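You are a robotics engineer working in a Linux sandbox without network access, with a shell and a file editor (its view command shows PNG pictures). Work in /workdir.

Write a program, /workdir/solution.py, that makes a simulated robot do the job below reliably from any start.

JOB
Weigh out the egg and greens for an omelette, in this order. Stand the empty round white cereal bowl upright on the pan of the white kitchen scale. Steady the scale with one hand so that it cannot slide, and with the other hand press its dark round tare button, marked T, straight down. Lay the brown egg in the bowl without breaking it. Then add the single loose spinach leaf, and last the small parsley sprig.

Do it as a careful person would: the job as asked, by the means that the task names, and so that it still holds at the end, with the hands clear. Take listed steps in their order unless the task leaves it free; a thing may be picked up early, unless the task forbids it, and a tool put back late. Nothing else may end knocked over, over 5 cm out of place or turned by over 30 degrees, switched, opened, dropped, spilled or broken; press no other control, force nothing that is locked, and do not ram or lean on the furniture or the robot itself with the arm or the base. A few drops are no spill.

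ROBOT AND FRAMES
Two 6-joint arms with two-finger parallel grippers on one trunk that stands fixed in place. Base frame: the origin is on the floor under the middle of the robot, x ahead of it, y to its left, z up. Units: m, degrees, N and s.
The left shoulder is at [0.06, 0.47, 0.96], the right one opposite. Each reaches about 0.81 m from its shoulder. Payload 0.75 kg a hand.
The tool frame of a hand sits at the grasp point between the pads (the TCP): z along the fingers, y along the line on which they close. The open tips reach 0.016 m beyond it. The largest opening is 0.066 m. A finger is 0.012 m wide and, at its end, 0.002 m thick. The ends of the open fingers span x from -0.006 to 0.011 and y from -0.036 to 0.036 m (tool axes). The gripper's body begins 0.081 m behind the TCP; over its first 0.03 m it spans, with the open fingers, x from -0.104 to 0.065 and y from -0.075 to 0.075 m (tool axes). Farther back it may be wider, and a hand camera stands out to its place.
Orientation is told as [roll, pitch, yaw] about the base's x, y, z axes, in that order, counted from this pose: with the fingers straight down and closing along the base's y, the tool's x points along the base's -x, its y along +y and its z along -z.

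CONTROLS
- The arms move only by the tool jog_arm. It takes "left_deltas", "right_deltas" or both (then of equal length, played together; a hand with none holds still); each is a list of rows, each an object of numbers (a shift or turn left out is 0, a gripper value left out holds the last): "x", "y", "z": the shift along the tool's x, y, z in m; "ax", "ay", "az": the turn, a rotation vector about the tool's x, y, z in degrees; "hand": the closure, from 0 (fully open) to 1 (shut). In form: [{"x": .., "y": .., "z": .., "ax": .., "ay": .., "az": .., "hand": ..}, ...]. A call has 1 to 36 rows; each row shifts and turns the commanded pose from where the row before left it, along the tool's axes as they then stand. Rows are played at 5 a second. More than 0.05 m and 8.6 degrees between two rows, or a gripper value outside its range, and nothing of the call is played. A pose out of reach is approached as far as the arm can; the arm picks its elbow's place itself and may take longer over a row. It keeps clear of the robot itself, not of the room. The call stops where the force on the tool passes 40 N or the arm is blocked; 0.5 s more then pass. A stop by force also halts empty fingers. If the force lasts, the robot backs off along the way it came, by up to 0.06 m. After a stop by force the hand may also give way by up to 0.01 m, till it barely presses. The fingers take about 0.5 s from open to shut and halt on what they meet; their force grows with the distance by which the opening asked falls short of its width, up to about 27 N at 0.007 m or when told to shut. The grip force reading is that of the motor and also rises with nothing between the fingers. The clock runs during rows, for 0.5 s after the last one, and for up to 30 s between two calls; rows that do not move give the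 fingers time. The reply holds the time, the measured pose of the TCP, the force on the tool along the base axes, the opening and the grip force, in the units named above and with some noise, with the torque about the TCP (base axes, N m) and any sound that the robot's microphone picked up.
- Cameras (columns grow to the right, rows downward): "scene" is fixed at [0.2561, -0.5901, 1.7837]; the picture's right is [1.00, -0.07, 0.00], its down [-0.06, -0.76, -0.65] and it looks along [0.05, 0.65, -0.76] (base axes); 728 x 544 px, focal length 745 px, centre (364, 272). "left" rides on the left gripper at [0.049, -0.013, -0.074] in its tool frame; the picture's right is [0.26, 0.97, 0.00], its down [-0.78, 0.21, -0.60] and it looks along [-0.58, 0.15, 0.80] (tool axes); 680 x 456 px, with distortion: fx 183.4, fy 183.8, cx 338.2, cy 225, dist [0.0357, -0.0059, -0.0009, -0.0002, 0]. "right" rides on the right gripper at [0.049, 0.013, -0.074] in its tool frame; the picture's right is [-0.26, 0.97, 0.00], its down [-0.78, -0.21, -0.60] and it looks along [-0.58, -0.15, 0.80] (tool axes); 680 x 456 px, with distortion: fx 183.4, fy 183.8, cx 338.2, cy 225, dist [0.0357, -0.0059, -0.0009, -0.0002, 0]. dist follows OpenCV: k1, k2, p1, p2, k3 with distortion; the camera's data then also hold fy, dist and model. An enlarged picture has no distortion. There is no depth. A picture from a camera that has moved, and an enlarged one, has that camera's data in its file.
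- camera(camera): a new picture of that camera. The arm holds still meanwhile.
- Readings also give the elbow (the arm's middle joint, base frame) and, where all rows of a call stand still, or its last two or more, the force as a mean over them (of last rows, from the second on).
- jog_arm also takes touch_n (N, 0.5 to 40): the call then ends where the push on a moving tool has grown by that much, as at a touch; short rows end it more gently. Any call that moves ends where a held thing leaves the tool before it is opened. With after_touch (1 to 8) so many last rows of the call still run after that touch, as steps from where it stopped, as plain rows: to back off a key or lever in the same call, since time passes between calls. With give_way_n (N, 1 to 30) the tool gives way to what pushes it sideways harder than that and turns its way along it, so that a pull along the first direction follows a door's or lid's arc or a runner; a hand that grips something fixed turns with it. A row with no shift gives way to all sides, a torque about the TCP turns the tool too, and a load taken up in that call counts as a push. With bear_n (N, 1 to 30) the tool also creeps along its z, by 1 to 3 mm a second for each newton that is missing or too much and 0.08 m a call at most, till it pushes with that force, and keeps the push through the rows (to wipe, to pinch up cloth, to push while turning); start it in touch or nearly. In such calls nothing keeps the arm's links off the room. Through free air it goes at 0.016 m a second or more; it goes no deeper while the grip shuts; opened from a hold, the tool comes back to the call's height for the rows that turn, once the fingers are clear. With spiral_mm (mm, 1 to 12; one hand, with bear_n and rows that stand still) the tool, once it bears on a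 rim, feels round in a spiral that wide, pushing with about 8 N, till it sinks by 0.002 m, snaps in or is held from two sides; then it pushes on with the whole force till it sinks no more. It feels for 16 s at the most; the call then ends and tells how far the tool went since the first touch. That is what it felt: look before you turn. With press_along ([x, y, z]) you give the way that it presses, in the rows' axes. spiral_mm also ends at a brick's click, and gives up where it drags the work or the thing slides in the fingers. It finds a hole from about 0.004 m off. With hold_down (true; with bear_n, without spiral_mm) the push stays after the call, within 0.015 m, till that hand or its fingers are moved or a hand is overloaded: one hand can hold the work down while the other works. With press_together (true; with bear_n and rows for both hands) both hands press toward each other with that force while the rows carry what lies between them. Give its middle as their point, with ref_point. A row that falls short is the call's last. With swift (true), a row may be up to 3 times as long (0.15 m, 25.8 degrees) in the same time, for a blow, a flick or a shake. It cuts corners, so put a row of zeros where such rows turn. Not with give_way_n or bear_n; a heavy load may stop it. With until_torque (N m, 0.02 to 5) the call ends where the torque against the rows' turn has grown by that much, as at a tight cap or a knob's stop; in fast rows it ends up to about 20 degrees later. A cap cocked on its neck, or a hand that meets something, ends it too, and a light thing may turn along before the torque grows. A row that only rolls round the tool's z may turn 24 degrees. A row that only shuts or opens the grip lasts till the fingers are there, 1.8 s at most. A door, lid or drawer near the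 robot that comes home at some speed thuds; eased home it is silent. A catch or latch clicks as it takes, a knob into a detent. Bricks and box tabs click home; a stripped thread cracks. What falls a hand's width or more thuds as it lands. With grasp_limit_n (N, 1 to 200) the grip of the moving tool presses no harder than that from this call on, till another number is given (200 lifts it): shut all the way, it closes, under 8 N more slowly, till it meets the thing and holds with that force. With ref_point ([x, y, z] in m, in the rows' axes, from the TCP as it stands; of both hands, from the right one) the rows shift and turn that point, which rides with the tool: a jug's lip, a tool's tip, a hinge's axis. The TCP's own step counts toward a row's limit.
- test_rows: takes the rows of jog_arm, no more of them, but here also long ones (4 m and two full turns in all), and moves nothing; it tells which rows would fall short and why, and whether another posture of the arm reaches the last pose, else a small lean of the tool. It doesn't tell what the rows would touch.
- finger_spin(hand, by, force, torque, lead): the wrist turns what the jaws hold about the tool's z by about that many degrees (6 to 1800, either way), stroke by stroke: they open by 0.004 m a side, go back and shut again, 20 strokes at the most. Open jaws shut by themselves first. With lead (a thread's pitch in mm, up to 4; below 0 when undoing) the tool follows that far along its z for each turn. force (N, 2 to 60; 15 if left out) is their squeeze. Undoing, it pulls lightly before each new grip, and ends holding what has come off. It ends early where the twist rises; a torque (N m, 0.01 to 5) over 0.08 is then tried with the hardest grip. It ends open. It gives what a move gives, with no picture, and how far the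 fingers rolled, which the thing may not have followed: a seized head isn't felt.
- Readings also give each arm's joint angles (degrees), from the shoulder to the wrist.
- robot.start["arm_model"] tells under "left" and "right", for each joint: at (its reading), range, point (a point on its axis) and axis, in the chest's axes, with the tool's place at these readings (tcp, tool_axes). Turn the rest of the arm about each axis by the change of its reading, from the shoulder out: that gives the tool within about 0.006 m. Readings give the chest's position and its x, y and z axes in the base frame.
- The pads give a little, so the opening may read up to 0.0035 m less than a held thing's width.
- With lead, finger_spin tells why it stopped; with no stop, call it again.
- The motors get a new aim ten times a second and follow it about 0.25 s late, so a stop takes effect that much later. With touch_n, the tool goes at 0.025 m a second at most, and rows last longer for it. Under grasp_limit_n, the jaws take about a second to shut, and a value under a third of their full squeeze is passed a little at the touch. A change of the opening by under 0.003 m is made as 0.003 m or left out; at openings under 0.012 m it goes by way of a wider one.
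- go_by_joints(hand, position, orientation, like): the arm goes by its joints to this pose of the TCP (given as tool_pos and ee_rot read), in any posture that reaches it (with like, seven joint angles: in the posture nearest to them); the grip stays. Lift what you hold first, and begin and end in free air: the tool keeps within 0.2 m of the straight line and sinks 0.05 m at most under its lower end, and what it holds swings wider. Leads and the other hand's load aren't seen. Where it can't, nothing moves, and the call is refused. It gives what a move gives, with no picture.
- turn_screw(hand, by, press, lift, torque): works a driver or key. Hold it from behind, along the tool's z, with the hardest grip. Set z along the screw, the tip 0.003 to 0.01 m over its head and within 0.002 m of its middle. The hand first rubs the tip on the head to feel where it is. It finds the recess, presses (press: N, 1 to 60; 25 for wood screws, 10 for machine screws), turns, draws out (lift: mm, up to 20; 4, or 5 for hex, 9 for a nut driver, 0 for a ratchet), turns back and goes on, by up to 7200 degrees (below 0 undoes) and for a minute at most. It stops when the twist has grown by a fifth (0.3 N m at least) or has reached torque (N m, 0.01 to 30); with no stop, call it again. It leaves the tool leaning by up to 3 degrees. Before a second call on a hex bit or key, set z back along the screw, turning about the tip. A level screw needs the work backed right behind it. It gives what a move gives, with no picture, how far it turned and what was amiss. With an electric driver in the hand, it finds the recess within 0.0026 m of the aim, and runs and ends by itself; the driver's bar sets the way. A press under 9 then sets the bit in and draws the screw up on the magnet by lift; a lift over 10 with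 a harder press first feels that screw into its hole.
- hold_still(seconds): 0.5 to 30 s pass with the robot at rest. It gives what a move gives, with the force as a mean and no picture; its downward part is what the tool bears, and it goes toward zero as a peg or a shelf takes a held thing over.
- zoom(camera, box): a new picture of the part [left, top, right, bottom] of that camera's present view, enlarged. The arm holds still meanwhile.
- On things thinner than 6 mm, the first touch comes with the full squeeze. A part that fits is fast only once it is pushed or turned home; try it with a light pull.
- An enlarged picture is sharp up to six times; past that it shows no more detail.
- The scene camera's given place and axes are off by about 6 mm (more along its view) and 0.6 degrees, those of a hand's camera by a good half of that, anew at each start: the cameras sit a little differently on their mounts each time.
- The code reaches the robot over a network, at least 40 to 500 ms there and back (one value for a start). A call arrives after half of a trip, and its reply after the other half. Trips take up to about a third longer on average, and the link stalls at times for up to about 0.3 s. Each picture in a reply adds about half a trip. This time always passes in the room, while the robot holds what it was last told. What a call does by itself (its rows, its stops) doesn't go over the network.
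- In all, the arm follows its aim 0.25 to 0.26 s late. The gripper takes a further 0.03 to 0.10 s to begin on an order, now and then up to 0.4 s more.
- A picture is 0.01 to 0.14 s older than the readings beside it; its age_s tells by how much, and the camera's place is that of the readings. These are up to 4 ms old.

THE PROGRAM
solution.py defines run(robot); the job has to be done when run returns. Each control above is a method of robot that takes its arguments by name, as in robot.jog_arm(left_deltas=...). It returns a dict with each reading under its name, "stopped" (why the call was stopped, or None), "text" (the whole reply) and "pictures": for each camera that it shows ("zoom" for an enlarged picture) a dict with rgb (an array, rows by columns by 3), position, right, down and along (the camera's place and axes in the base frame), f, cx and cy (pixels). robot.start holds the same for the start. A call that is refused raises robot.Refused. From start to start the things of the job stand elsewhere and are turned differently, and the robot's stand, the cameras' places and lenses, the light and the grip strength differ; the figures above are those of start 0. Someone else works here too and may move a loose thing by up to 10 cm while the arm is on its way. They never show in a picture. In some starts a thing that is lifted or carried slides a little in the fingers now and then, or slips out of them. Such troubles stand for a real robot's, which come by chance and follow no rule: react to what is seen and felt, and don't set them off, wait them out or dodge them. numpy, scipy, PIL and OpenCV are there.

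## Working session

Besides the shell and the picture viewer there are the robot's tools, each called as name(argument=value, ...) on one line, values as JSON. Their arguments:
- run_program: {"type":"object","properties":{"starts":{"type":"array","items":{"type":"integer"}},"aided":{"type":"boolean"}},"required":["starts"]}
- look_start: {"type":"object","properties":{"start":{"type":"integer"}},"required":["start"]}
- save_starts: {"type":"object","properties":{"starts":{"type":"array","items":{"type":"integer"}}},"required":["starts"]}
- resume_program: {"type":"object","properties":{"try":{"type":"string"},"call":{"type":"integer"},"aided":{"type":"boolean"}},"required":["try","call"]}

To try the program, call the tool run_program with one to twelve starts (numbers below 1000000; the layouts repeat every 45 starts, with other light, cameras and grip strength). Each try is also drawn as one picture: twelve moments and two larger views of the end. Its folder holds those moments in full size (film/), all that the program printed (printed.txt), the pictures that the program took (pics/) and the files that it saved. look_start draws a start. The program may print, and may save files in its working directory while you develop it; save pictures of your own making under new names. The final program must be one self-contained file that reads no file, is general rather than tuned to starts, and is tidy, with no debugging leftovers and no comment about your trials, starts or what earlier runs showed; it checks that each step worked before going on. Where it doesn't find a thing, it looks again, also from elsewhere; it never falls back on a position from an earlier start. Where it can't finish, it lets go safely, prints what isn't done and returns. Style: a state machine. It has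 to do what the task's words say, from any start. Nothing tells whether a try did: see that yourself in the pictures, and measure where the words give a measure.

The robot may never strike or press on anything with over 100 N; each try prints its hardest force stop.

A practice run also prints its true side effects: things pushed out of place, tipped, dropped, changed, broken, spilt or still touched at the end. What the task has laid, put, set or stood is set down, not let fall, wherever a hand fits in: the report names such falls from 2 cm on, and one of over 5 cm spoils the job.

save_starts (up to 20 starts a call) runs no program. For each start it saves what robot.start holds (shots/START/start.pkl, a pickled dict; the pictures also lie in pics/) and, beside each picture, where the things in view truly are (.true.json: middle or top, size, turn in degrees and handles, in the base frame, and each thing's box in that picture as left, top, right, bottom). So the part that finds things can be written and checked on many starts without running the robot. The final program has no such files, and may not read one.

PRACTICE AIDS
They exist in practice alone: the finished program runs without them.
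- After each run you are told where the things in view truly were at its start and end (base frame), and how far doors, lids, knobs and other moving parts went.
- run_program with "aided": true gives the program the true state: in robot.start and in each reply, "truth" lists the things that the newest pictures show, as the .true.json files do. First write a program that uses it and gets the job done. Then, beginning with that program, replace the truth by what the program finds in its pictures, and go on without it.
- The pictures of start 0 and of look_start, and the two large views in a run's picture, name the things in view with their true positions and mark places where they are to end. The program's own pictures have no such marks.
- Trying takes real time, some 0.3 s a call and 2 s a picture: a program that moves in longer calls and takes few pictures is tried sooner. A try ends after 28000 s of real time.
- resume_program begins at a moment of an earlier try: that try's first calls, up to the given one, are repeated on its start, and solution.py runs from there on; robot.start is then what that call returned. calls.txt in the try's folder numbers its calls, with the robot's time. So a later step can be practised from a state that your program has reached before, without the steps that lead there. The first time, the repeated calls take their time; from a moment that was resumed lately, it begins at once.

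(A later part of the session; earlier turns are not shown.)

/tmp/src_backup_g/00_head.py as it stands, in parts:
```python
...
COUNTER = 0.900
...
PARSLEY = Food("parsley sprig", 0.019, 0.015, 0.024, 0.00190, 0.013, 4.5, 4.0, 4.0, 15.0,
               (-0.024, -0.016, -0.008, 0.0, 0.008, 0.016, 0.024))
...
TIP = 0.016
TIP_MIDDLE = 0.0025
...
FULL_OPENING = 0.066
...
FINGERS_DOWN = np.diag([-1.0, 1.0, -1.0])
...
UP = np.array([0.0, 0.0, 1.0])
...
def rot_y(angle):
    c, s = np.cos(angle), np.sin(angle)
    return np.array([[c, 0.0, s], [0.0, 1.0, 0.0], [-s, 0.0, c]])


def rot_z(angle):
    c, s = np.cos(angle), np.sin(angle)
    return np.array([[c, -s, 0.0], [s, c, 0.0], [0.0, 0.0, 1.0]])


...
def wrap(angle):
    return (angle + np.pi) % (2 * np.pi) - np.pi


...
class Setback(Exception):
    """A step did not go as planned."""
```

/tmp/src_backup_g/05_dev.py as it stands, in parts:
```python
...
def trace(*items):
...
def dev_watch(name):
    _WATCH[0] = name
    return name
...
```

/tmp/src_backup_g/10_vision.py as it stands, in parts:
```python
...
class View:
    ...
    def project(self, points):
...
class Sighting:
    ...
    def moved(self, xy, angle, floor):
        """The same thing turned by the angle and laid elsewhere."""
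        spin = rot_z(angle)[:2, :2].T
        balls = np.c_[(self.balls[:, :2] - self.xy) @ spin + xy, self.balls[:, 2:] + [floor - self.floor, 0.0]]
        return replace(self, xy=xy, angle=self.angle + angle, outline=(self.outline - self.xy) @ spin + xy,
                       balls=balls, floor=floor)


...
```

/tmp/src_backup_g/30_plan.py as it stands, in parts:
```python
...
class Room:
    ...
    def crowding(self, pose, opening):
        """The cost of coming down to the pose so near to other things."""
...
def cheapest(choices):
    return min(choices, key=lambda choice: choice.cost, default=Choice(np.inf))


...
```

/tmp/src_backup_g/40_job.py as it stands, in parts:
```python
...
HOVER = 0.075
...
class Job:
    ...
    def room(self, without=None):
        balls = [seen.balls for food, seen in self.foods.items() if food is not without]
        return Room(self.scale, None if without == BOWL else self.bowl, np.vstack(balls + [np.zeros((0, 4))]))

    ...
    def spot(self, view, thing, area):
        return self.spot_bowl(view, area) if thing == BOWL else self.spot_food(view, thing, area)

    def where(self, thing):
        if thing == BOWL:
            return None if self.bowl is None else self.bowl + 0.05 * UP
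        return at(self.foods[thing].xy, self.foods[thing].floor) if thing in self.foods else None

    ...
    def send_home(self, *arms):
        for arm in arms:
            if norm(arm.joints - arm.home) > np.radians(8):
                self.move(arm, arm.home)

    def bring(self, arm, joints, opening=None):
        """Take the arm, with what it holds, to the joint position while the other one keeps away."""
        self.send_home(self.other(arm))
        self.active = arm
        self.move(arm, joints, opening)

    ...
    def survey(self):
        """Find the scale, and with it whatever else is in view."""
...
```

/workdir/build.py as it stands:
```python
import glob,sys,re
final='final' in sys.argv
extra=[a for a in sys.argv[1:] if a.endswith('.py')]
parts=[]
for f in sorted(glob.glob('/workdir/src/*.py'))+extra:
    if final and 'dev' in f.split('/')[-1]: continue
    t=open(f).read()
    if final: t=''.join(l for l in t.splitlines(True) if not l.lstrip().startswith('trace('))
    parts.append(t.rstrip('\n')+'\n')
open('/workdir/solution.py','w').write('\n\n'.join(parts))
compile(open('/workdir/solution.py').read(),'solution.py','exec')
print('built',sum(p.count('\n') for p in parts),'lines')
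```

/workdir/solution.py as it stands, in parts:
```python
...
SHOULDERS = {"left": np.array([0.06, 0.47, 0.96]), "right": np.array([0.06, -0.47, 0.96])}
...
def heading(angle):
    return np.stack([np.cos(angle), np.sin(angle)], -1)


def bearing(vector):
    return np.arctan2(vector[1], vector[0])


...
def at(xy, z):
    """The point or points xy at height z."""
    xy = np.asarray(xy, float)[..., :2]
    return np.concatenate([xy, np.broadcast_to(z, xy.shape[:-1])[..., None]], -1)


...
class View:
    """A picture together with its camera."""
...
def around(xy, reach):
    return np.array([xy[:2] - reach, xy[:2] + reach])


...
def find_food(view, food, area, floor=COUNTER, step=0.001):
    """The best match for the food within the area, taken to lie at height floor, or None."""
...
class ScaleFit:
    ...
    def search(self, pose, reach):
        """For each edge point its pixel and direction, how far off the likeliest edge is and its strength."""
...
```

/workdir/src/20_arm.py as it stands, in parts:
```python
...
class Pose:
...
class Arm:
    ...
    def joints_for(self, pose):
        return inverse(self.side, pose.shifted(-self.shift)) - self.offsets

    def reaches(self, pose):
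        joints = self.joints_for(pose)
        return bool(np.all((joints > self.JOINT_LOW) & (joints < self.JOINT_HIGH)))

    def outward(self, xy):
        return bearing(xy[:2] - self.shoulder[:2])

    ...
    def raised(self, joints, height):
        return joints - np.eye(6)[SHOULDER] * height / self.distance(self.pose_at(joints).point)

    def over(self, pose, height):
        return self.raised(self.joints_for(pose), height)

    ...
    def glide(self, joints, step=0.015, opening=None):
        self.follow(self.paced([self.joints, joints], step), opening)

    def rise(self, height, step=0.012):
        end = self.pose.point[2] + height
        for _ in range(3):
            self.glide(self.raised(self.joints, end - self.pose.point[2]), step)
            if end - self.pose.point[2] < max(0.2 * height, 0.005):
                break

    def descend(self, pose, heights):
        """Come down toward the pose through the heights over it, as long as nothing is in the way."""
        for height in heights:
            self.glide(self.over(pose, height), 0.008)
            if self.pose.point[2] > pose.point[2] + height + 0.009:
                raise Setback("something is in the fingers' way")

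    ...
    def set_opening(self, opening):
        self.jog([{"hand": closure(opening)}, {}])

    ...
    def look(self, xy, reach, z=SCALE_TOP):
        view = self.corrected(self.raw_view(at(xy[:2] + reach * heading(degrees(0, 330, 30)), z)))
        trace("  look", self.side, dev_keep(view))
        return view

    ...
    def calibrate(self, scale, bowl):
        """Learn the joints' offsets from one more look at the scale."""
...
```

```bash
cd /workdir; python3 build.py >/dev/null; cat > dev/p20.py <<'E'
import sys,pickle,glob,re; sys.path.insert(0,'/workdir')
import solution as S, numpy as np, cv2
S.TRACE_FILE=''
def load(p):
    v=S.View.__new__(S.View); vars(v).update(pickle.load(open(p+'.pkl','rb'))); v.rgb=cv2.imread(p+'.jpg')[...,::-1].copy(); return v
tiles=[]
for d in sorted(glob.glob('/workdir/runs/051*'))+['/workdir/runs/049_start193']:
    L=open(d+'/log.txt').read().splitlines(); n=0
    items=[(re.search(r'v\d+',L[k-1]),l) for k,l in enumerate(L) if l.startswith('food spinach leaf (') and 'look' in L[k-1]]
    for m,l in items[2:3]+items[-2:-1]:
        xy=np.array([float(x) for x in re.search(r'\[(.*?)\]',l)[1].split(',')])
        v=load(d+'/'+m[0]); seen=S.find_food(v,S.SPINACH,S.around(xy,0.09),0.9,0.0007)
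        if seen is None: continue
        o=seen.outline-seen.xy; sp=o@S.heading(seen.angle); a=seen.angle+np.pi*(sp.min()+sp.max()<0)
        out=[]
        for sw in range(-30,31,10):
            al,ac=S.heading(a+np.radians(sw)),S.heading(a+np.radians(sw+90))
            u,w=o@al,o@ac
            out.append('%d: %.1f (%.0f %.0f)'%(sw,np.ptp(w)*1000,u[w>w.max()-0.0008].mean()*1000,u[w<w.min()+0.0008].mean()*1000))
        print(d[-8:],' '.join(out))
        im=np.zeros((200,200,3),np.uint8); p=np.c_[o@S.heading(a),o@S.heading(a+np.pi/2)]
        for q in p: cv2.circle(im,(int(100+q[0]*2500),int(100-q[1]*2500)),1,(0,255,0),-1)
        cv2.line(im,(0,100),(200,100),(255,255,255)); cv2.line(im,(100,0),(100,200),(255,255,255))
        tiles.append(im)
tiles=tiles[:12]+[np.zeros((200,200,3),np.uint8)]*(12-len(tiles))
cv2.imwrite('/tmp/m.png',np.vstack([np.hstack(tiles[:6]),np.hstack(tiles[6:])]))
E
python3 dev/p20.py
```

```text
start193 -30: 45.5 (8 -7) -20: 42.9 (7 -5) -10: 41.2 (6 -3) 0: 40.1 (2 2) 10: 41.0 (-3 6) 20: 42.6 (-6 7) 30: 45.5 (-9 6)
start193 -30: 45.3 (7 -8) -20: 42.8 (7 -5) -10: 41.1 (5 -3) 0: 40.1 (2 2) 10: 41.0 (-3 7) 20: 43.0 (-7 7) 30: 45.4 (-8 5)
start224 -30: 43.7 (4 -5) -20: 41.8 (5 -3) -10: 40.8 (6 -0) 0: 39.8 (4 2) 10: 40.3 (-1 5) 20: 41.9 (-5 6) 30: 43.7 (-6 4)
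start224 -30: 43.5 (5 -6) -20: 42.0 (6 -1) -10: 41.0 (7 1) 0: 39.9 (3 3) 10: 41.0 (-2 4) 20: 41.6 (-5 3) 30: 43.8 (-8 3)
start230 -30: 42.7 (4 -6) -20: 41.0 (5 -2) -10: 39.8 (5 -0) 0: 39.0 (4 3) 10: 39.8 (-0 5) 20: 41.1 (-4 4) 30: 42.0 (-7 4)
start230 -30: 43.4 (6 -4) -20: 41.6 (8 -2) -10: 40.6 (8 1) 0: 39.5 (3 3) 10: 40.6 (-2 2) 20: 41.6 (-6 2) 30: 43.3 (-8 3)
start233 -30: 44.1 (7 -8) -20: 41.7 (7 -5) -10: 40.2 (6 -3) 0: 38.7 (2 2) 10: 40.0 (-3 7) 20: 42.2 (-6 7) 30: 44.4 (-9 6)
start233 -30: 44.3 (8 -8) -20: 42.1 (8 -4) -10: 39.9 (6 -2) 0: 39.2 (2 1) 10: 40.2 (-3 6) 20: 42.1 (-7 6) 30: 44.5 (-10 6)
start236 -30: 45.2 (7 -8) -20: 42.5 (7 -6) -10: 40.9 (5 -2) 0: 39.7 (2 2) 10: 40.7 (-2 6) 20: 42.9 (-6 6) 30: 45.1 (-8 6)
start236 -30: 45.4 (8 -7) -20: 42.7 (7 -5) -10: 41.1 (6 -3) 0: 39.8 (4 1) 10: 40.8 (-3 6) 20: 43.0 (-7 6) 30: 45.4 (-9 6)
start243 -30: 44.2 (7 -7) -20: 42.1 (7 -5) -10: 39.9 (6 -2) 0: 39.5 (2 3) 10: 40.4 (-3 5) 20: 42.2 (-5 5) 30: 44.3 (-8 5)
start243 -30: 44.0 (7 -8) -20: 41.8 (6 -5) -10: 40.0 (5 -3) 0: 39.1 (3 1) 10: 39.9 (-1 7) 20: 41.8 (-6 7) 30: 44.3 (-9 6)
start193 -30: 45.5 (7 -8) -20: 42.9 (6 -6) -10: 41.1 (5 -3) 0: 40.0 (2 2) 10: 41.0 (-2 7) 20: 42.5 (-5 6) 30: 45.4 (-8 7)
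start193 -30: 45.3 (7 -8) -20: 42.9 (6 -6) -10: 41.1 (5 -3) 0: 40.0 (2 1) 10: 40.8 (-2 7) 20: 42.5 (-4 6) 30: 45.2 (-8 7)
```

View /tmp/m.png

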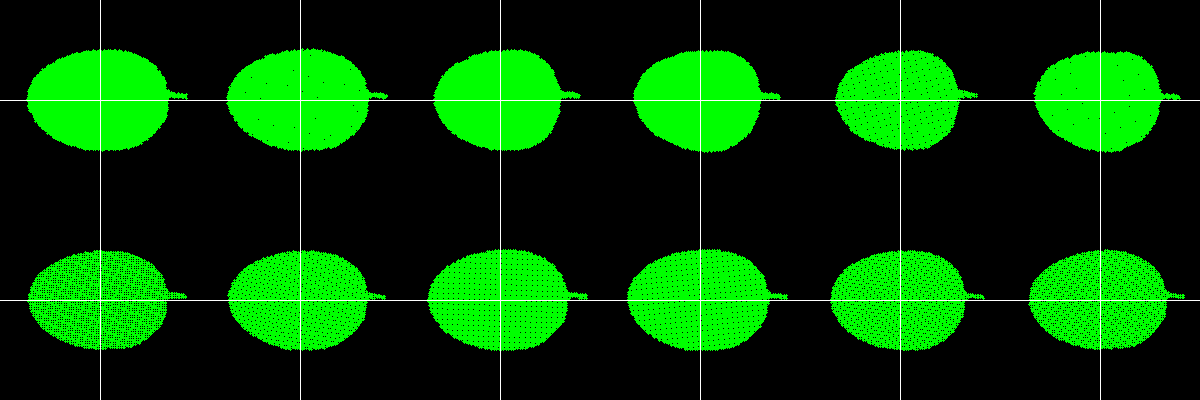

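```bash
cd /workdir; for d in 049_start13 049_start238 048_start58; do echo "#### $d"; awk '/===== PICK parsley/{p=1} p' runs/$d/log.txt | grep -v "miss\|look" | awk '/SETBACK/{print; exit} {print}' | cut -c1-250 | tail -14; done; echo; for d in runs/04[089]*; do echo $d $(awk '/===== PICK parsley/{p=1} p' $d/log.txt 2>/dev/null | grep "^grasp\|^goal\|SETB" | sed 's/cost [^ ]* //; s/L 0.[0-9]* //; s/at \[.*\] //; s/ 0.0\([0-9][0-9]\)[0-9]*$/ w\1/' | cut -c1-60 | sed -n '2,5p' | tr '\n' '|'); done
```

```text
#### 049_start13
  jog right 245.3000 3 [0.2952 0.0025 0.9673] L 0.556 F 7 6.3000 o 0.0567   | [0.279, 0.003, 0.921] tilt 21
food parsley sprig (array([ 0.2914, -0.0006]), 68, np.float64(0.072), np.float64(0.036), True, 0.9)
still there [-0.0917  0.255   0.    ]
  jog right 246.7000 3 [0.2956 0.0011 0.9543] L 0.554 F 7 5.7000 o 0.0567   | [0.279, 0.003, 0.921] tilt 21
  jog right 247.9000 3 [0.2973 0.001  0.9446] L 0.556 F 27 -4.8000 o 0.0567   | [0.279, 0.003, 0.921] tilt 21
  jog right 249.1000 3 [0.2955 0.0025 0.9334] L 0.556 F 9 6.4000 o 0.0567   | [0.279, 0.003, 0.921] tilt 21
  jog right 250.3000 3 [ 0.2937 -0.0007  0.918 ] L 0.555 F 18 -0.8000 o 0.0566   | [0.279, 0.003, 0.921] tilt 21
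at grasp [-1.5901 -1.1726 -4.0075]
  jog right 256.1000 2 [ 0.2977 -0.0021  0.9181] L 0.555 F 9 7.6000 o 0.0398   | [0.28, 0.003, 0.921] tilt 21
  jog right 256.9000 1 [ 0.2977 -0.0021  0.9181] L 0.554 F 9 7.8000 o 0.0398   | [0.28, 0.003, 0.921] tilt 21
  jog right 258.7000 6 [ 0.297  -0.0011  0.9441] L 0.555 F 20 0.0000 o 0.0207   | [0.284, 0.001, 0.921] tilt 21
  jog right 259.9000 3 [ 0.2965 -0.0004  0.9544] L 0.555 F 28 3.4000 o 0.0000   | [0.285, -0.001, 0.921] tilt 21
===== PLACE parsley sprig
SETBACK it slipped from the fingers
#### 049_start238
food parsley sprig (array([0.3304, 0.2701]), 71, np.float64(0.071), np.float64(0.033), True, 0.9)
grasp left cost 0.1 lean 0 L 0.378 roll 72 at [0.3336 0.2664 0.922 ] open 0.060 0.038125307816753745
  jog left 221.3000 3 [0.336  0.2662 0.9672] L 0.381 F 8 7.3000 o 0.0606   | [0.296, 0.261, 0.921] tilt 21
food parsley sprig (array([0.3303, 0.2704]), 71, np.float64(0.072), np.float64(0.033), True, 0.9)
still there [-0.1083  0.2555  0.    ]
  jog left 222.9000 3 [0.3352 0.2658 0.9532] L 0.381 F 11 -2.3000 o 0.0606   | [0.296, 0.261, 0.921] tilt 21
  jog left 224.1000 3 [0.3346 0.2641 0.9448] L 0.382 F 15 -3.9000 o 0.0606   | [0.296, 0.261, 0.921] tilt 21
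  jog left 225.3000 3 [0.3353 0.2657 0.932 ] L 0.382 F 9 8.1000 o 0.0606   | [0.296, 0.261, 0.921] tilt 21
  jog left 226.5000 3 [0.3344 0.267  0.9218] L 0.382 F 6 5.3000 o 0.0606   | [0.296, 0.261, 0.921] tilt 21
at grasp [ 0.8239  0.5554 -0.1997]
  jog left 229.6000 2 [0.3331 0.2675 0.9199] L 0.382 F 3 2.6000 o 0.0320   | [0.298, 0.261, 0.921] tilt 21
  jog left 230.4000 1 [0.3331 0.2675 0.9198] L 0.382 F 3 2.6000 o 0.0320   | [0.298, 0.261, 0.921] tilt 21
  jog left 232.2000 6 [0.3345 0.2668 0.9433] L 0.381 F 3 2.5000 o 0.0146  STOP stopped in row 4 (left hand): the held thing left the tool; the commanded pose is now the measured one | [0.301, 0.26, 0.923] tilt 30
SETBACK the left arm was stopped in row 4 (left hand): the held thing left the tool
#### 048_start58
food parsley sprig (array([ 0.3182, -0.0029]), 69, np.float64(0.071), np.float64(0.035), True, 0.9)
still there [-0.4514  0.1689  0.    ]
  jog right 273.8000 3 [0.3217 0.0002 0.9558] L 0.559 F 24 -5.6000 o 0.0572   | [0.29, -0.001, 0.921] tilt 21
  jog right 275.2000 3 [ 0.3251 -0.0024  0.9423] L 0.558 F 8 6.0000 o 0.0572   | [0.29, -0.001, 0.921] tilt 21
  jog right 276.5000 3 [ 0.3223 -0.0011  0.9318] L 0.558 F 12 -0.1000 o 0.0572   | [0.29, -0.001, 0.921] tilt 21
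  jog right 278.0000 3 [ 0.3219 -0.0014  0.9223] L 0.559 F 26 -3.3000 o 0.0572   | [0.29, -0.001, 0.921] tilt 21
at grasp [-0.3894  0.334   0.2939]
  jog right 280.9000 2 [ 0.3226 -0.0006  0.9224] L 0.561 F 4 3.8000 o 0.0304   | [0.292, -0.002, 0.921] tilt 20
  jog right 281.9000 1 [ 0.3227 -0.0006  0.9224] L 0.561 F 4 3.5000 o 0.0304   | [0.292, -0.002, 0.921] tilt 20
  jog right 283.8000 6 [0.3234 0.0008 0.9514] L 0.560 F 14 -4.4000 o 0.0304   | [0.292, 0.0, 0.949] tilt 21
===== PLACE parsley sprig
goal right cost 8.5 lean 6 L 0.578 roll 152 at [ 0.4658 -0.0868  0.9738] open 0.040 1443
  jog right 287.7000 41 [ 0.3469 -0.0124  0.9949] L 0.561 F 3 -1.0000 o 0.0121  STOP stopped in row 9 (right hand): the held thing left the tool; the commanded pose is now the measured one | [0.255, 0.028, 0.893] tilt 114 MOVED parsley sprig [0.292, 
SETBACK the right arm was stopped in row 9 (right hand): the held thing left the tool

runs/040_start200 grasp right lean 0 roll -5 open 0.057 w34|goal right lean 0 roll -117 open 0.042 2290|
runs/040_start201 grasp left lean 0 roll -41 open 0.055 w32|goal left lean 36 roll -33 open 0.043 1243|
runs/040_start202 grasp right lean 0 roll -16 open 0.057 w34|goal right lean 24 roll -9 open 0.043 520|
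runs/040_start203 grasp right lean 38 roll 76 open 0.059 w36|goal right lean 0 roll 83 open 0.040 570|
runs/040_start204 grasp left lean 0 roll 65 open 0.055 w33|grasp left lean 0 roll 64 open 0.055 w33|grasp left lean 0 roll 65 open 0.055 w32|grasp left lean 0 roll 63 open 0.055 w33|
runs/040_start205 grasp right lean 45 roll 8 open 0.054 w32|goal right lean 18 roll 93 open 0.037 549|
runs/040_start206 grasp right lean 15 roll 32 open 0.061 w38|goal right lean 30 roll -149 open 0.035 383|
runs/040_start207 grasp left lean 0 roll -18 open 0.054 w32|goal left lean 30 roll 0 open 0.044 451|
runs/040_start208 grasp right lean 23 roll -7 open 0.060 w38|goal right lean 12 roll -22 open 0.040 543|
runs/040_start209 grasp left lean 0 roll -17 open 0.059 w36|goal left lean 36 roll -1 open 0.043 906|
runs/040_start210 grasp right lean 8 roll 66 open 0.060 w38|grasp right lean 8 roll 66 open 0.060 w37|goal right lean 12 roll -123 open 0.043 1248|
runs/040_start211 grasp right lean 8 roll 7 open 0.058 w35|goal right lean 24 roll -148 open 0.040 499|
runs/048_start106 grasp left lean 0 roll -20 open 0.055 w32|goal left lean 24 roll -109 open 0.039 973|
runs/048_start13 grasp left lean 0 roll 73 open 0.060 w37|goal left lean 0 roll 49 open 0.060 RELAY|grasp right lean 0 roll -5 open 0.061 w39|grasp right lean 0 roll -4 open 0.056 w33|
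runs/048_start202 grasp right lean 0 roll -16 open 0.057 w35|goal right lean 24 roll -9 open 0.041 461|
runs/048_start234 grasp right lean 11 roll 56 open 0.056 w33|goal right lean 24 roll -87 open 0.042 983|
runs/048_start237 grasp left lean 0 roll -15 open 0.059 w36|goal left lean 30 roll 2 open 0.042 447|
runs/048_start238 grasp left lean 0 roll 72 open 0.059 w36|goal left lean 42 roll 29 open 0.043 965|
runs/048_start239 grasp left lean 0 roll -48 open 0.058 w36|goal left lean 30 roll -2 open 0.042 411|
runs/048_start58 grasp left lean 0 roll 72 open 0.060 w37|goal left lean 0 roll 49 open 0.060 RELAY|grasp right lean 0 roll -7 open 0.061 w39|grasp right lean 0 roll -5 open 0.057 w34|
runs/049_start103 grasp left lean 0 roll 73 open 0.059 w36|goal left lean 36 roll 33 open 0.043 247|
runs/049_start13 grasp left lean 0 roll 73 open 0.060 w37|goal left lean 0 roll 49 open 0.060 RELAY|grasp right lean 0 roll -5 open 0.061 w39|grasp right lean 0 roll -4 open 0.056 w33|
runs/049_start148 grasp left lean 0 roll 72 open 0.060 w38|goal left lean 42 roll 2 open 0.042 905|
runs/049_start193
runs/049_start234 grasp right lean 11 roll 56 open 0.056 w33|goal right lean 18 roll 149 open 0.042 507|
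runs/049_start238 grasp left lean 0 roll 72 open 0.060 w38|SETBACK the left arm was stopped in row 4 (left hand): the h|grasp left lean 0 roll 65 open 0.058 w35|grasp left lean 0 roll 65 open 0.060 w38|
runs/049_start239 grasp left lean 0 roll -48 open 0.058 w36|goal left lean 36 roll -4 open 0.042 1797|
runs/049_start58 grasp left lean 0 roll 72 open 0.060 w37|goal left lean 42 roll 1 open 0.041 928|
```

```bash
cd /workdir; cat > dev/p21.py <<'E'
import sys,pickle,glob,re; sys.path.insert(0,'/workdir')
import solution as S, numpy as np, cv2
S.TRACE_FILE=''
def load(p):
    v=S.View.__new__(S.View); vars(v).update(pickle.load(open(p+'.pkl','rb'))); v.rgb=cv2.imread(p+'.jpg')[...,::-1].copy(); return v
tiles=[]
for d in [x for r in sys.argv[1:] for x in sorted(glob.glob('/workdir/runs/%s*'%r))]:
    try: L=open(d+'/log.txt').read().splitlines()
    except OSError: continue
    idx=[k for k,l in enumerate(L) if l.startswith('===== PICK parsley')]
    for i in idx:
        j=next(k for k in range(i+1,len(L)) if L[k].startswith('====='))
        j2=next((k for k in range(j+1,len(L)) if L[k].startswith('=====')),len(L))
        gs=[k for k in range(i,j) if L[k].startswith('grasp') and L[k-1].startswith('food pars') and '(' in L[k-1]]
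        ag=[k for k in range(i,j) if L[k].startswith('at grasp')]
        if not gs or not ag: continue
        k=gs[-1]; v=load(d+'/'+re.search(r'v\d+',L[k-2])[0])
        xy=np.array([float(x) for x in re.search(r'\[(.*?)\]',L[k-1])[1].split(',')])
        seen=S.find_food(v,S.PARSLEY,S.around(xy,0.09),0.9,0.0007)
        if seen is None: continue
        m=re.search(r'grasp (\w+) .*lean (\S+) .*roll (\S+) at \[(.*?)\]',L[k]); p=np.array(m[4].split(),float)
        facing=S.bearing(p[:2]-S.SHOULDERS[m[1]][:2])-np.radians(float(m[3]))*(1)
        o=seen.outline-seen.xy; sp=o@S.heading(seen.angle+np.pi/2); a=seen.angle+np.pi*(sp.min()+sp.max()>0)
        R=np.array([S.heading(a),S.heading(a+np.pi/2)])
        g=np.stack(np.meshgrid(np.arange(-100,100),np.arange(100,-100,-1)),-1)*0.0005
        px=v.project(S.at(g@R+seen.xy,0.919).reshape(-1,3))
        px=px[0] if isinstance(px,tuple) else px
        im=cv2.remap(v.rgb[...,::-1].copy(),px[:,0].reshape(200,200).astype(np.float32),px[:,1].reshape(200,200).astype(np.float32),cv2.INTER_LINEAR)
        op=[float(re.search(r' o (\S+)',l)[1]) for l in L[ag[0]:j] if ' o 0' in l]
        ok=not any('SETBACK' in l for l in L[i:j2])
        err=np.array(re.search(r'\[(.*?)\]',L[ag[0]])[1].split(),float)/1000
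        c=p[:2]+err[:2]-0.0025*S.heading(facing)
        def P(q): q=R@(q-seen.xy); return (int(100+q[0]*2000),int(100-q[1]*2000))
        for s in (-1,1):
            e=c+s*op[0]/2*S.heading(facing+np.pi/2)
            cv2.line(im,P(e-0.008*S.heading(facing)),P(e+0.008*S.heading(facing)),(255,0,0) if ok else (0,0,255),2)
        cv2.putText(im,'%s l%s %.0f z%.0f'%(d.split('/')[-1].replace('start',''),m[2],op[0]*1000,(p[2]+err[2])*1000-900),(2,12),0,0.42,(0,0,0) if ok else (0,0,255),1)
        tiles.append(im)
n=-len(tiles)%7; tiles+=[np.zeros((200,200,3),np.uint8)]*n
cv2.imwrite('/tmp/m.png',np.vstack([np.hstack(tiles[k:k+7]) for k in range(0,len(tiles),7)]))
E
grep -n "def project\|def pixels\|def shows\|def slide" -A3 src/10_vision.py | head -30; python3 dev/p21.py 048 049 040_start204 039_start130 032_start134 030_start69
```

```text
33:    def project(self, points):
34-        local = (np.asarray(points) - self.position) @ self.axes.T
35-        depth = np.maximum(local[..., 2], 1e-4)
36-        x, y = local[..., 0] / depth, local[..., 1] / depth
--
44:    def shows(self, points, margin=0):
45-        pixels = self.project(points)
46-        return np.all((pixels >= margin) & (pixels <= self.size - 1 - margin), -1)
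47-
--
54:    def slide(self, point, z):
55-        """Where the line of sight through the point reaches height z."""
56-        ray = point - self.position
57-        return self.position + ray * (z - self.position[2]) / ray[2]
```

View /tmp/m.png

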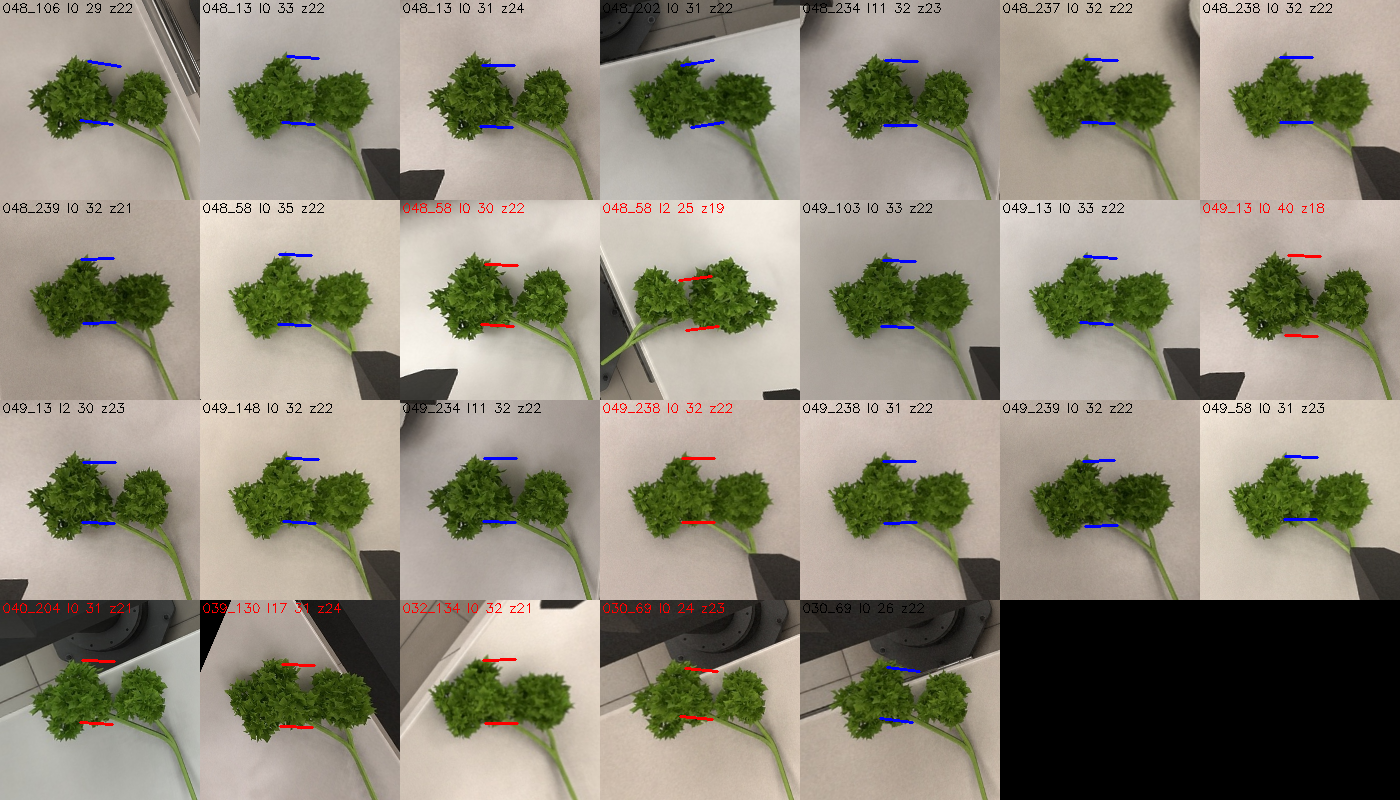

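```bash
cd /workdir; cat > dev/e16.py <<'E'
EXP = [(off, bite, force) for off in (-20, -14, -8, 0, 6, 12, 22) for bite, force in ((13, 4.5), (7, 4.5), (13, 2.5))]
import random
random.shuffle(EXP)
def run(robot):
    job = Job(robot); job.survey(); job.calibrate()
    food = job.step = PARSLEY; dev_watch(food.name)
    job.look()
    def truth():
        r = [t for t in robot.hold_still(seconds=0.5)["truth"] if t["name"] == food.name]
        return r[0] if r else dict(centre=[0, 0, 0], tilt=-1, yaw=0)
    home = job.foods[food]; arm = cheapest(map(job.plan_grasp, job.arms)).arm
    home_xy = np.array([max(home.xy[0], 0.335), home.xy[1]]) if abs(home.xy[1]) > 0.2 else home.xy
    s0 = None
    for off, bite, force in EXP:
       stage = 0; key = (0, 0, off, force, bite, 0)
       try:
        def posed():
            seen = job.foods[food]; o = seen.outline - seen.xy
            facing = seen.angle + np.pi * (heading(seen.angle) @ heading(arm.outward(seen.xy)) < 0)
            w = [np.count_nonzero(np.abs(o @ heading(facing) - p) < 0.008) for p in (-0.011, 0.011)]
            s = 1 if w[0] > w[1] else -1
            along, across = heading(facing), heading(facing + np.pi / 2)
            strip = o[np.abs(o @ along - s * off / 1000) < 0.009] @ across
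            lo, hi = np.percentile(strip, [1, 99])
            axes = rot_z(facing) @ FINGERS_DOWN
            grip = at(seen.xy + s * off / 1000 * along + (lo + hi) / 2 * across, COUNTER + food.middle)
            return Pose(grip - axes @ [TIP_MIDDLE, 0.0, TIP - bite / 1000], axes), min(hi - lo + 0.022, FULL_OPENING), hi - lo
        pose, opening, width = posed()
        job.bring(arm, arm.over(pose, HOVER), FULL_OPENING)
        place = job.where(food); job.spot(arm.look(place, 0.09, place[2]), food, around(place, 0.09))
        t0 = truth(); pose, opening, width = posed(); seen = job.foods[food]
        if not (arm.reaches(pose) and np.isfinite(job.room(food).crowding(pose, opening))):
            trace("RESULT", *key, "SKIP", "z0 99"); continue
        arm.glide(arm.over(pose, 0.045), opening=opening)
        arm.descend(pose, (0.032, 0.021, 0.010, 0.0)); z0 = arm.pose.point[2]
        arm.grip(force); os = [arm.opening]; ts = [t0]
        try:
            arm.rise(0.035, 0.008); ts.append(truth()); stage = 1; os.append(arm.opening)
            if ts[-1]["centre"][2] - t0["centre"][2] < 0.006: raise Setback("not lifted")
            stage = 2
            top = arm.pose; out = arm.outward(top.point)
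            for spin, lean in ((0.8, 0.55), (-0.8, 0.3)):
                arm.glide(arm.joints_for(Pose(top.point + 0.025 * UP, rot_z(out) @ rot_y(-lean) @ rot_z(spin - out) @ top.axes)), 0.018); os.append(arm.opening)
            back = Pose(at(top.point[:2] + home_xy - seen.xy, top.point[2]), rot_z(wrap(2 * (home.angle - seen.angle)) / 2) @ top.axes)
            arm.glide(arm.joints_for(back), 0.018); ts.append(truth()); os.append(arm.opening)
            if arm.opening < 0.003: raise Setback("lost")
            stage = 9
        except Setback: pass
        trace("RESULT", *key, "OK  " if stage == 9 else "FAIL", stage, "z0 %.1f" % (z0 * 1000 - 910), "w %.0f" % (width * 1000), "open", (np.array(os) * 1000).round(1), "tilts", [t["tilt"] for t in ts])
        if stage == 9:
            arm.glide(arm.raised(arm.joints, z0 + 0.006 - arm.pose.point[2]), 0.008)
            job.foods[food] = seen.moved(home_xy, 0.0, COUNTER)
        arm.set_opening(0.06); arm.rise(0.07)
       except Setback as e:
        trace("RESULT", *key, "FAIL", e); arm.set_opening(0.06); arm.rise(0.06)
       try: job.look()
       except Setback: break
    job.send_home(*job.arms)
E
python3 build.py dev/e16.py
```

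```text
built 2100 lines
```

run_program(starts=[13,236,241,224,226], aided=true)

```text
start 13: the program ran to its end; ended at 90 s after 49 calls; force stops 0; side effects: parsley sprig is still touched; picture: runs/052_start13/film.png
truly, at the start (base frame, m): cereal bowl middle [0.45, 0.202, 0.934], turned -7.0 degrees; kitchen scale pan top [0.471, -0.048, 0.918], turned 180.0 degrees; kitchen scale middle [0.471, -0.03, 0.909], turned 180.0 degrees; kitchen scale tare button middle [0.416, 0.056, 0.919], slid to -0.0 (shut 0.0, open 0.002); egg middle [0.299, -0.203, 0.919], turned -22.0 degrees; spinach leaf middle [0.318, -0.077, 0.904], turned -102.0 degrees; parsley sprig middle [0.296, 0.261, 0.921], turned 171.0 degrees; top right island drawer middle [0.477, 0.07, 0.779], slid to 0.0 (shut 0.0, open 0.475)
truly, at the end (base frame, m): cereal bowl middle [0.459, 0.198, 0.934], turned -5.0 degrees; kitchen scale pan top [0.471, -0.048, 0.918], turned 180.0 degrees; kitchen scale middle [0.471, -0.03, 0.909], turned 180.0 degrees; kitchen scale tare button middle [0.416, 0.056, 0.919], slid to -0.0 (shut 0.0, open 0.002); egg middle [0.299, -0.203, 0.919], turned -22.0 degrees; spinach leaf middle [0.318, -0.077, 0.904], turned -102.0 degrees; parsley sprig middle [0.322, 0.479, 1.151], turned -74.0 degrees; square dinner plate middle [0.659, 0.503, 0.914], turned -83.0 degrees
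truly, parts that move: kitchen scale tare button slides from 0 (shut) to 2 (open) mm: -0 at the start, -0 to -0 on the way, -0 at the end; top right island drawer slides from 0 (shut) to 475 (open) mm: 0 at the start, 0 to 0 on the way, 0 at the end; dial turns from 0 (shut) to 355 (open) degrees: 0 at the start, 0 to 0 on the way, 0 at the end; second right island drawer slides from 0 (shut) to 475 (open) mm: 0 at the start, 0 to 0 on the way, 0 at the end

start 236: the program ran to its end; ended at 707 s after 439 calls; force stops 0; side effects: none; picture: runs/052_start236/film.png
truly, at the start (base frame, m): cereal bowl middle [0.48, 0.2, 0.934], turned -90.0 degrees; kitchen scale pan top [0.48, -0.023, 0.918], turned 89.0 degrees; kitchen scale middle [0.498, -0.023, 0.909], turned 89.0 degrees; kitchen scale tare button middle [0.585, 0.03, 0.919], slid to -0.0 (shut 0.0, open 0.002); egg middle [0.517, -0.15, 0.919], turned -132.0 degrees; spinach leaf middle [0.319, -0.173, 0.904], turned -129.0 degrees; parsley sprig middle [0.345, 0.259, 0.921], turned 86.0 degrees
truly, at the end (base frame, m): cereal bowl middle [0.48, 0.2, 0.934], turned -90.0 degrees; kitchen scale pan top [0.48, -0.023, 0.918], turned 89.0 degrees; kitchen scale middle [0.498, -0.023, 0.909], turned 89.0 degrees; kitchen scale tare button middle [0.585, 0.03, 0.919], slid to -0.0 (shut 0.0, open 0.002); egg middle [0.517, -0.15, 0.919], turned -132.0 degrees; spinach leaf middle [0.319, -0.173, 0.904], turned -129.0 degrees; parsley sprig middle [0.343, 0.264, 0.921], turned 89.0 degrees; china garlic spoon middle [0.635, 0.645, 0.916], turned -59.0 degrees
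truly, parts that move: kitchen scale tare button slides from 0 (shut) to 2 (open) mm: -0 at the start, -0 to -0 on the way, -0 at the end; top right island drawer slides from 0 (shut) to 475 (open) mm: 0 at the start, 0 to 0 on the way, 0 at the end; dial turns from 0 (shut) to 355 (open) degrees: 0 at the start, 0 to 0 on the way, 0 at the end; second right island drawer slides from 0 (shut) to 475 (open) mm: 0 at the start, 0 to 0 on the way, 0 at the end

start 241: the program ran to its end; ended at 658 s after 366 calls; force stops 0; side effects: parsley sprig on the floor; picture: runs/052_start241/film.png
truly, at the start (base frame, m): cereal bowl middle [0.478, 0.307, 0.934], turned 89.0 degrees; kitchen scale pan top [0.502, 0.057, 0.918], turned 162.0 degrees; kitchen scale middle [0.508, 0.074, 0.909], turned 162.0 degrees; kitchen scale tare button middle [0.482, 0.173, 0.919], slid to -0.0 (shut 0.0, open 0.002); egg middle [0.542, -0.167, 0.919], turned 112.0 degrees; spinach leaf middle [0.331, -0.203, 0.904], turned -81.0 degrees; parsley sprig middle [0.318, 0.173, 0.921], turned 75.0 degrees
truly, at the end (base frame, m): cereal bowl middle [0.478, 0.307, 0.934], turned 89.0 degrees; kitchen scale pan top [0.502, 0.057, 0.918], turned 162.0 degrees; kitchen scale middle [0.508, 0.074, 0.909], turned 162.0 degrees; kitchen scale tare button middle [0.482, 0.173, 0.919], slid to -0.0 (shut 0.0, open 0.002); egg middle [0.542, -0.167, 0.919], turned 112.0 degrees; spinach leaf middle [0.331, -0.203, 0.904], turned -81.0 degrees; parsley sprig middle [0.307, 0.476, 0.021], turned 90.0 degrees
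truly, parts that move: kitchen scale tare button slides from 0 (shut) to 2 (open) mm: -0 at the start, -0 to -0 on the way, -0 at the end; top right island drawer slides from 0 (shut) to 475 (open) mm: 0 at the start, 0 to 0 on the way, 0 at the end; dial turns from 0 (shut) to 355 (open) degrees: 0 at the start, 0 to 0 on the way, 0 at the end; second right island drawer slides from 0 (shut) to 475 (open) mm: 0 at the start, 0 to 0 on the way, 0 at the end

start 224: the program ran to its end; ended at 685 s after 365 calls; force stops 0; side effects: none; picture: runs/052_start224/film.png
truly, at the start (base frame, m): cereal bowl middle [0.48, 0.25, 0.934], turned -90.0 degrees; kitchen scale pan top [0.478, 0.004, 0.918], turned 101.0 degrees; kitchen scale middle [0.496, 0.007, 0.909], turned 101.0 degrees; kitchen scale tare button middle [0.57, 0.078, 0.919], slid to -0.0 (shut 0.0, open 0.002); egg middle [0.503, -0.2, 0.919], turned 45.0 degrees; spinach leaf middle [0.317, -0.133, 0.904], turned 113.0 degrees; parsley sprig middle [0.329, 0.22, 0.921], turned -44.0 degrees; top right island drawer middle [0.527, 0.07, 0.779], slid to 0.0 (shut 0.0, open 0.475)
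truly, at the end (base frame, m): cereal bowl middle [0.484, 0.25, 0.934], turned -89.0 degrees; kitchen scale pan top [0.478, 0.004, 0.918], turned 101.0 degrees; kitchen scale middle [0.496, 0.007, 0.909], turned 101.0 degrees; kitchen scale tare button middle [0.57, 0.078, 0.919], slid to -0.0 (shut 0.0, open 0.002); egg middle [0.503, -0.2, 0.919], turned 45.0 degrees; spinach leaf middle [0.317, -0.133, 0.904], turned 113.0 degrees; parsley sprig middle [0.37, 0.261, 0.934], turned 25.0 degrees
truly, parts that move: kitchen scale tare button slides from 0 (shut) to 2 (open) mm: -0 at the start, -0 to -0 on the way, -0 at the end; top right island drawer slides from 0 (shut) to 475 (open) mm: 0 at the start, 0 to 0 on the way, 0 at the end; dial turns from 0 (shut) to 355 (open) degrees: 0 at the start, 0 to 0 on the way, 0 at the end; second right island drawer slides from 0 (shut) to 475 (open) mm: 0 at the start, 0 to 0 on the way, 0 at the end

start 226: the program ran to its end; ended at 819 s after 446 calls; force stops 0; side effects: none; picture: runs/052_start226/film.png
truly, at the start (base frame, m): cereal bowl middle [0.424, 0.247, 0.934], turned -85.0 degrees; kitchen scale pan top [0.491, 0.004, 0.918], turned -133.0 degrees; kitchen scale middle [0.478, 0.016, 0.909], turned -133.0 degrees; kitchen scale tare button middle [0.378, 0.034, 0.919], slid to -0.0 (shut 0.0, open 0.002); egg middle [0.442, -0.151, 0.919], turned 153.0 degrees; spinach leaf middle [0.291, -0.237, 0.904], turned -170.0 degrees; parsley sprig middle [0.28, 0.133, 0.921], turned 92.0 degrees; top right island drawer middle [0.477, 0.02, 0.779], slid to 0.0 (shut 0.0, open 0.475)
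truly, at the end (base frame, m): cereal bowl middle [0.424, 0.247, 0.934], turned -85.0 degrees; kitchen scale pan top [0.491, 0.004, 0.918], turned -133.0 degrees; kitchen scale middle [0.478, 0.016, 0.909], turned -133.0 degrees; kitchen scale tare button middle [0.378, 0.034, 0.919], slid to -0.0 (shut 0.0, open 0.002); egg middle [0.442, -0.151, 0.919], turned 153.0 degrees; spinach leaf middle [0.291, -0.237, 0.904], turned -170.0 degrees; parsley sprig middle [0.287, 0.127, 0.921], turned 92.0 degrees; square dinner plate middle [0.659, 0.453, 0.914], turned -83.0 degrees
truly, parts that move: kitchen scale tare button slides from 0 (shut) to 2 (open) mm: -0 at the start, -0 to -0 on the way, -0 at the end; top right island drawer slides from 0 (shut) to 475 (open) mm: 0 at the start, 0 to 0 on the way, 0 at the end; dial turns from 0 (shut) to 355 (open) degrees: 0 at the start, 0 to 0 on the way, 0 at the end; second right island drawer slides from 0 (shut) to 475 (open) mm: 0 at the start, 0 to 0 on the way, 0 at the end
```

```bash
cd /workdir; grep -h RESULT runs/052*/log.txt | sed 's/000 / /g' | cut -d' ' -f4- | sort -k1,1g -k2,2g -k3,3g | sed 's/ 0 OK   9//; s/z0 //; s/open //; s/tilts //; s/  */ /g' | cut -c1-100
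```

```text
-20 2.5 13 0 FAIL 2 11.7 w 37 [37.4 37.4] [21, 19]
-20 2.5 13 0 FAIL 2 12.7 w 38 [37.2 36.9 36.9 36.9] [21, 21]
-20 2.5 13 10.1 w 37 [37.2 37.2 37.2 37.2 37.2] [21, 20, 21]
-20 2.5 13 12.3 w 36 [37.1 37.1 37.1 37.1 37.1] [21, 26, 26]
-20 4.5 7 0 FAIL 2 19.1 w 38 [37.8 37.8] [21, 20]
-20 4.5 7 0 FAIL the left arm was stopped in row 1 (left hand): the held thing left the tool
-20 4.5 7 17.8 w 38 [37.5 37.5 37.5 37.5 37.5] [21, 18, 18]
-20 4.5 7 19.2 w 37 [30.2 30.2 30.2 30.2 30.2] [21, 22, 22]
-20 4.5 13 10.4 w 35 [30.1 30.1 30.1 30.1 30.1] [48, 46, 37]
-20 4.5 13 12.5 w 37 [30.8 30.8 30.8 30.8 30.8] [21, 19, 19]
-20 4.5 13 12.8 w 38 [31. 30.9 30.9 30.9 30.9] [21, 21, 21]
-14 2.5 13 0 FAIL 2 10.9 w 38 [37.8 37.8 37.4 37.4] [21, 28]
-14 2.5 13 12.2 w 38 [37. 37. 37. 37. 37.] [21, 21, 21]
-14 2.5 13 13.5 w 37 [36.9 36.9 36.9 36.9 36.9] [21, 20, 20]
-14 4.5 7 16.2 w 38 [37.8 37.8 37.8 37.8 37.8] [21, 25, 25]
-14 4.5 7 17.9 w 38 [37.8 37.8 37.8 37.8 37.5] [21, 23, 21]
-14 4.5 7 19.5 w 37 [37.4 37.4 37.4 37.4 37.4] [21, 21, 22]
-14 4.5 7 21.1 w 38 [37.4 37.4 37.4 37.4 37.4] [21, 18, 19]
-14 4.5 13 0 FAIL 2 11.4 w 38 [37.1 37.1] [21, 25]
-14 4.5 13 11.0 w 37 [36.9 36.9 36.9 36.9 36.9] [21, 19, 19]
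-14 4.5 13 12.2 w 37 [37.4 37.4 37.4 37.4 37.4] [21, 22, 22]
-14 4.5 13 12.2 w 38 [37.1 37.1 37.1 37.1 37.1] [21, 19, 19]
-8 2.5 13 10.2 w 37 [37.8 37.8 37.8 37.8 37.8] [21, 20, 19]
-8 2.5 13 11.4 w 36 [36. 36. 36. 36. 36.] [21, 21, 21]
-8 2.5 13 11.7 w 36 [35.9 35.9 35.9 35.9 35.9] [21, 18, 18]
-8 2.5 13 12.4 w 38 [36.6 36.6 36.6 36.6 36.6] [20, 17, 16]
-8 4.5 7 0 FAIL 2 18.5 w 36 [36.5 36.5] [21, 31]
-8 4.5 7 18.2 w 37 [36. 36. 36. 36. 36.] [21, 21, 21]
-8 4.5 7 18.5 w 36 [36.2 36.2 36.2 36.2 36.2] [21, 21, 21]
-8 4.5 7 19.0 w 36 [34.1 34.1 34.1 34.1 34.1] [21, 16, 16]
-8 4.5 13 11.0 w 36 [35.6 35.6 35.6 35.6 35.6] [21, 19, 19]
-8 4.5 13 11.8 w 36 [36. 36. 36. 36. 36.] [21, 19, 19]
-8 4.5 13 13.4 w 37 [36.2 36.2 35.8 35.8 35.8] [21, 22, 22]
0 2.5 13 0 FAIL 2 13.1 w 31 [33.2 33.2] [21, 20]
0 2.5 13 0 FAIL 2 13.3 w 33 [32.6 32.6] [21, 25]
0 2.5 13 12.0 w 30 [30.4 30.4 30.4 30.4 30.4] [21, 19, 19]
0 2.5 13 12.4 w 33 [32.9 32.9 32.9 31.9 31.9] [74, 72, 74]
0 4.5 7 0 FAIL 2 17.8 w 33 [33.3 33.3] [21, 25]
0 4.5 7 0 FAIL the left arm was stopped in row 2 (left hand): the held thing left the tool
0 4.5 7 15.7 w 31 [24.2 24.2 24.2 24.2 24.2] [21, 21, 21]
0 4.5 7 17.4 w 31 [19.6 19.4 19.4 19.4 19.4] [21, 19, 19]
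0 4.5 13 0 FAIL 2 12.4 w 31 [31.9 31.9] [21, 22]
0 4.5 13 10.9 w 30 [33.3 33.3 33.3 33.3 33.3] [21, 19, 19]
0 4.5 13 11.1 w 31 [29.4 29.4 29.4 29.4 29.4] [21, 22, 22]
0 4.5 13 11.7 w 33 [31.7 31.7 31.4 31.4 31.4] [21, 25, 24]
6 2.5 13 0 FAIL 2 12.8 w 30 [23.7 24. ] [21, 18]
6 2.5 13 11.1 w 28 [25.2 25.2 25.2 25.2 25.2] [21, 20, 20]
6 2.5 13 11.3 w 28 [25.1 25.1 25.1 25.1 25.1] [21, 20, 21]
6 2.5 13 11.4 w 28 [25.3 25.3 25.3 25.3 25.3] [21, 19, 19]
6 4.5 7 0 FAIL 1 16.8 w 28 [22. 0.] [21, 21]
6 4.5 7 15.8 w 28 [24.4 24.4 24.4 24.4 24.4] [21, 20, 20]
6 4.5 7 18.6 w 30 [18.2 18.2 18.2 18.2 18.2] [21, 22, 22]
6 4.5 7 20.4 w 28 [17.9 17.9 17.9 17.9 17.9] [21, 21, 21]
6 4.5 13 0 FAIL 2 12.3 w 29 [24.6 24.3] [21, 18]
6 4.5 13 11.7 w 29 [27. 27. 27. 27. 27.] [40, 44, 44]
6 4.5 13 12.8 w 31 [23.9 23.9 23.9 23.9 23.9] [21, 14, 14]
6 4.5 13 13.2 w 28 [24.6 24.6 24.6 24.6 24.6] [21, 22, 22]
6 4.5 13 13.2 w 28 [24.8 24.8 24.8 24.8 24.8] [21, 18, 18]
12 2.5 13 0 FAIL 0 11.5 w 28 [32.8] [21]
12 2.5 13 11.0 w 29 [30. 30. 30. 30. 30.] [21, 18, 18]
12 2.5 13 12.9 w 28 [30.4 30.1 30.1 30.1 30.1] [21, 20, 20]
12 2.5 13 0 SKIP 99
12 4.5 7 15.7 w 32 [20.2 20.2 20.2 20.2 20.2] [21, 20, 20]
12 4.5 7 16.2 w 28 [23.4 23.4 23.4 23.4 23.4] [21, 16, 16]
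12 4.5 7 18.6 w 28 [21.8 21.8 21.8 21.8 21.8] [21, 23, 23]
12 4.5 7 18.8 w 28 [22.6 22.6 22.6 22.6 22.6] [21, 20, 19]
12 4.5 13 11.4 w 30 [16.3 16. 14.4 14.4 14.4] [48, 41, 33]
12 4.5 13 11.9 w 29 [30.2 30.2 30.2 28.1 28.1] [21, 18, 13]
12 4.5 13 12.6 w 28 [28.4 28.4 28.4 28.4 28.4] [21, 19, 19]
12 4.5 13 12.7 w 28 [29.5 29.5 29.5 29.5 29.5] [21, 18, 18]
22 2.5 13 0 FAIL 0 12.0 w 33 [32.4] [21]
22 2.5 13 12.6 w 33 [33.2 33.2 33.2 33.1 33.1] [21, 17, 17]
22 2.5 13 12.8 w 33 [25.4 24.5 23.2 23.2 23.2] [21, 15, 8]
22 2.5 13 0 SKIP 99
22 4.5 7 17.1 w 34 [24.5 24.5 24.5 24.5 24.5] [21, 20, 20]
22 4.5 7 18.9 w 33 [24.2 24.2 24.2 24.2 24.2] [21, 20, 20]
22 4.5 7 19.8 w 34 [24.4 24.4 24.4 24.3 24.3] [21, 20, 18]
22 4.5 7 0 SKIP 99
22 4.5 13 0 FAIL 0 12.1 w 33 [32.8] [21]
22 4.5 13 0 FAIL 1 12.1 w 45 [32. 12.8] [21, 21]
22 4.5 13 0 FAIL the left arm was stopped in row 4 (left hand): the held thing left the tool
22 4.5 13 13.8 w 34 [32.3 32.3 32.3 32.3 32.3] [21, 13, 13]
```

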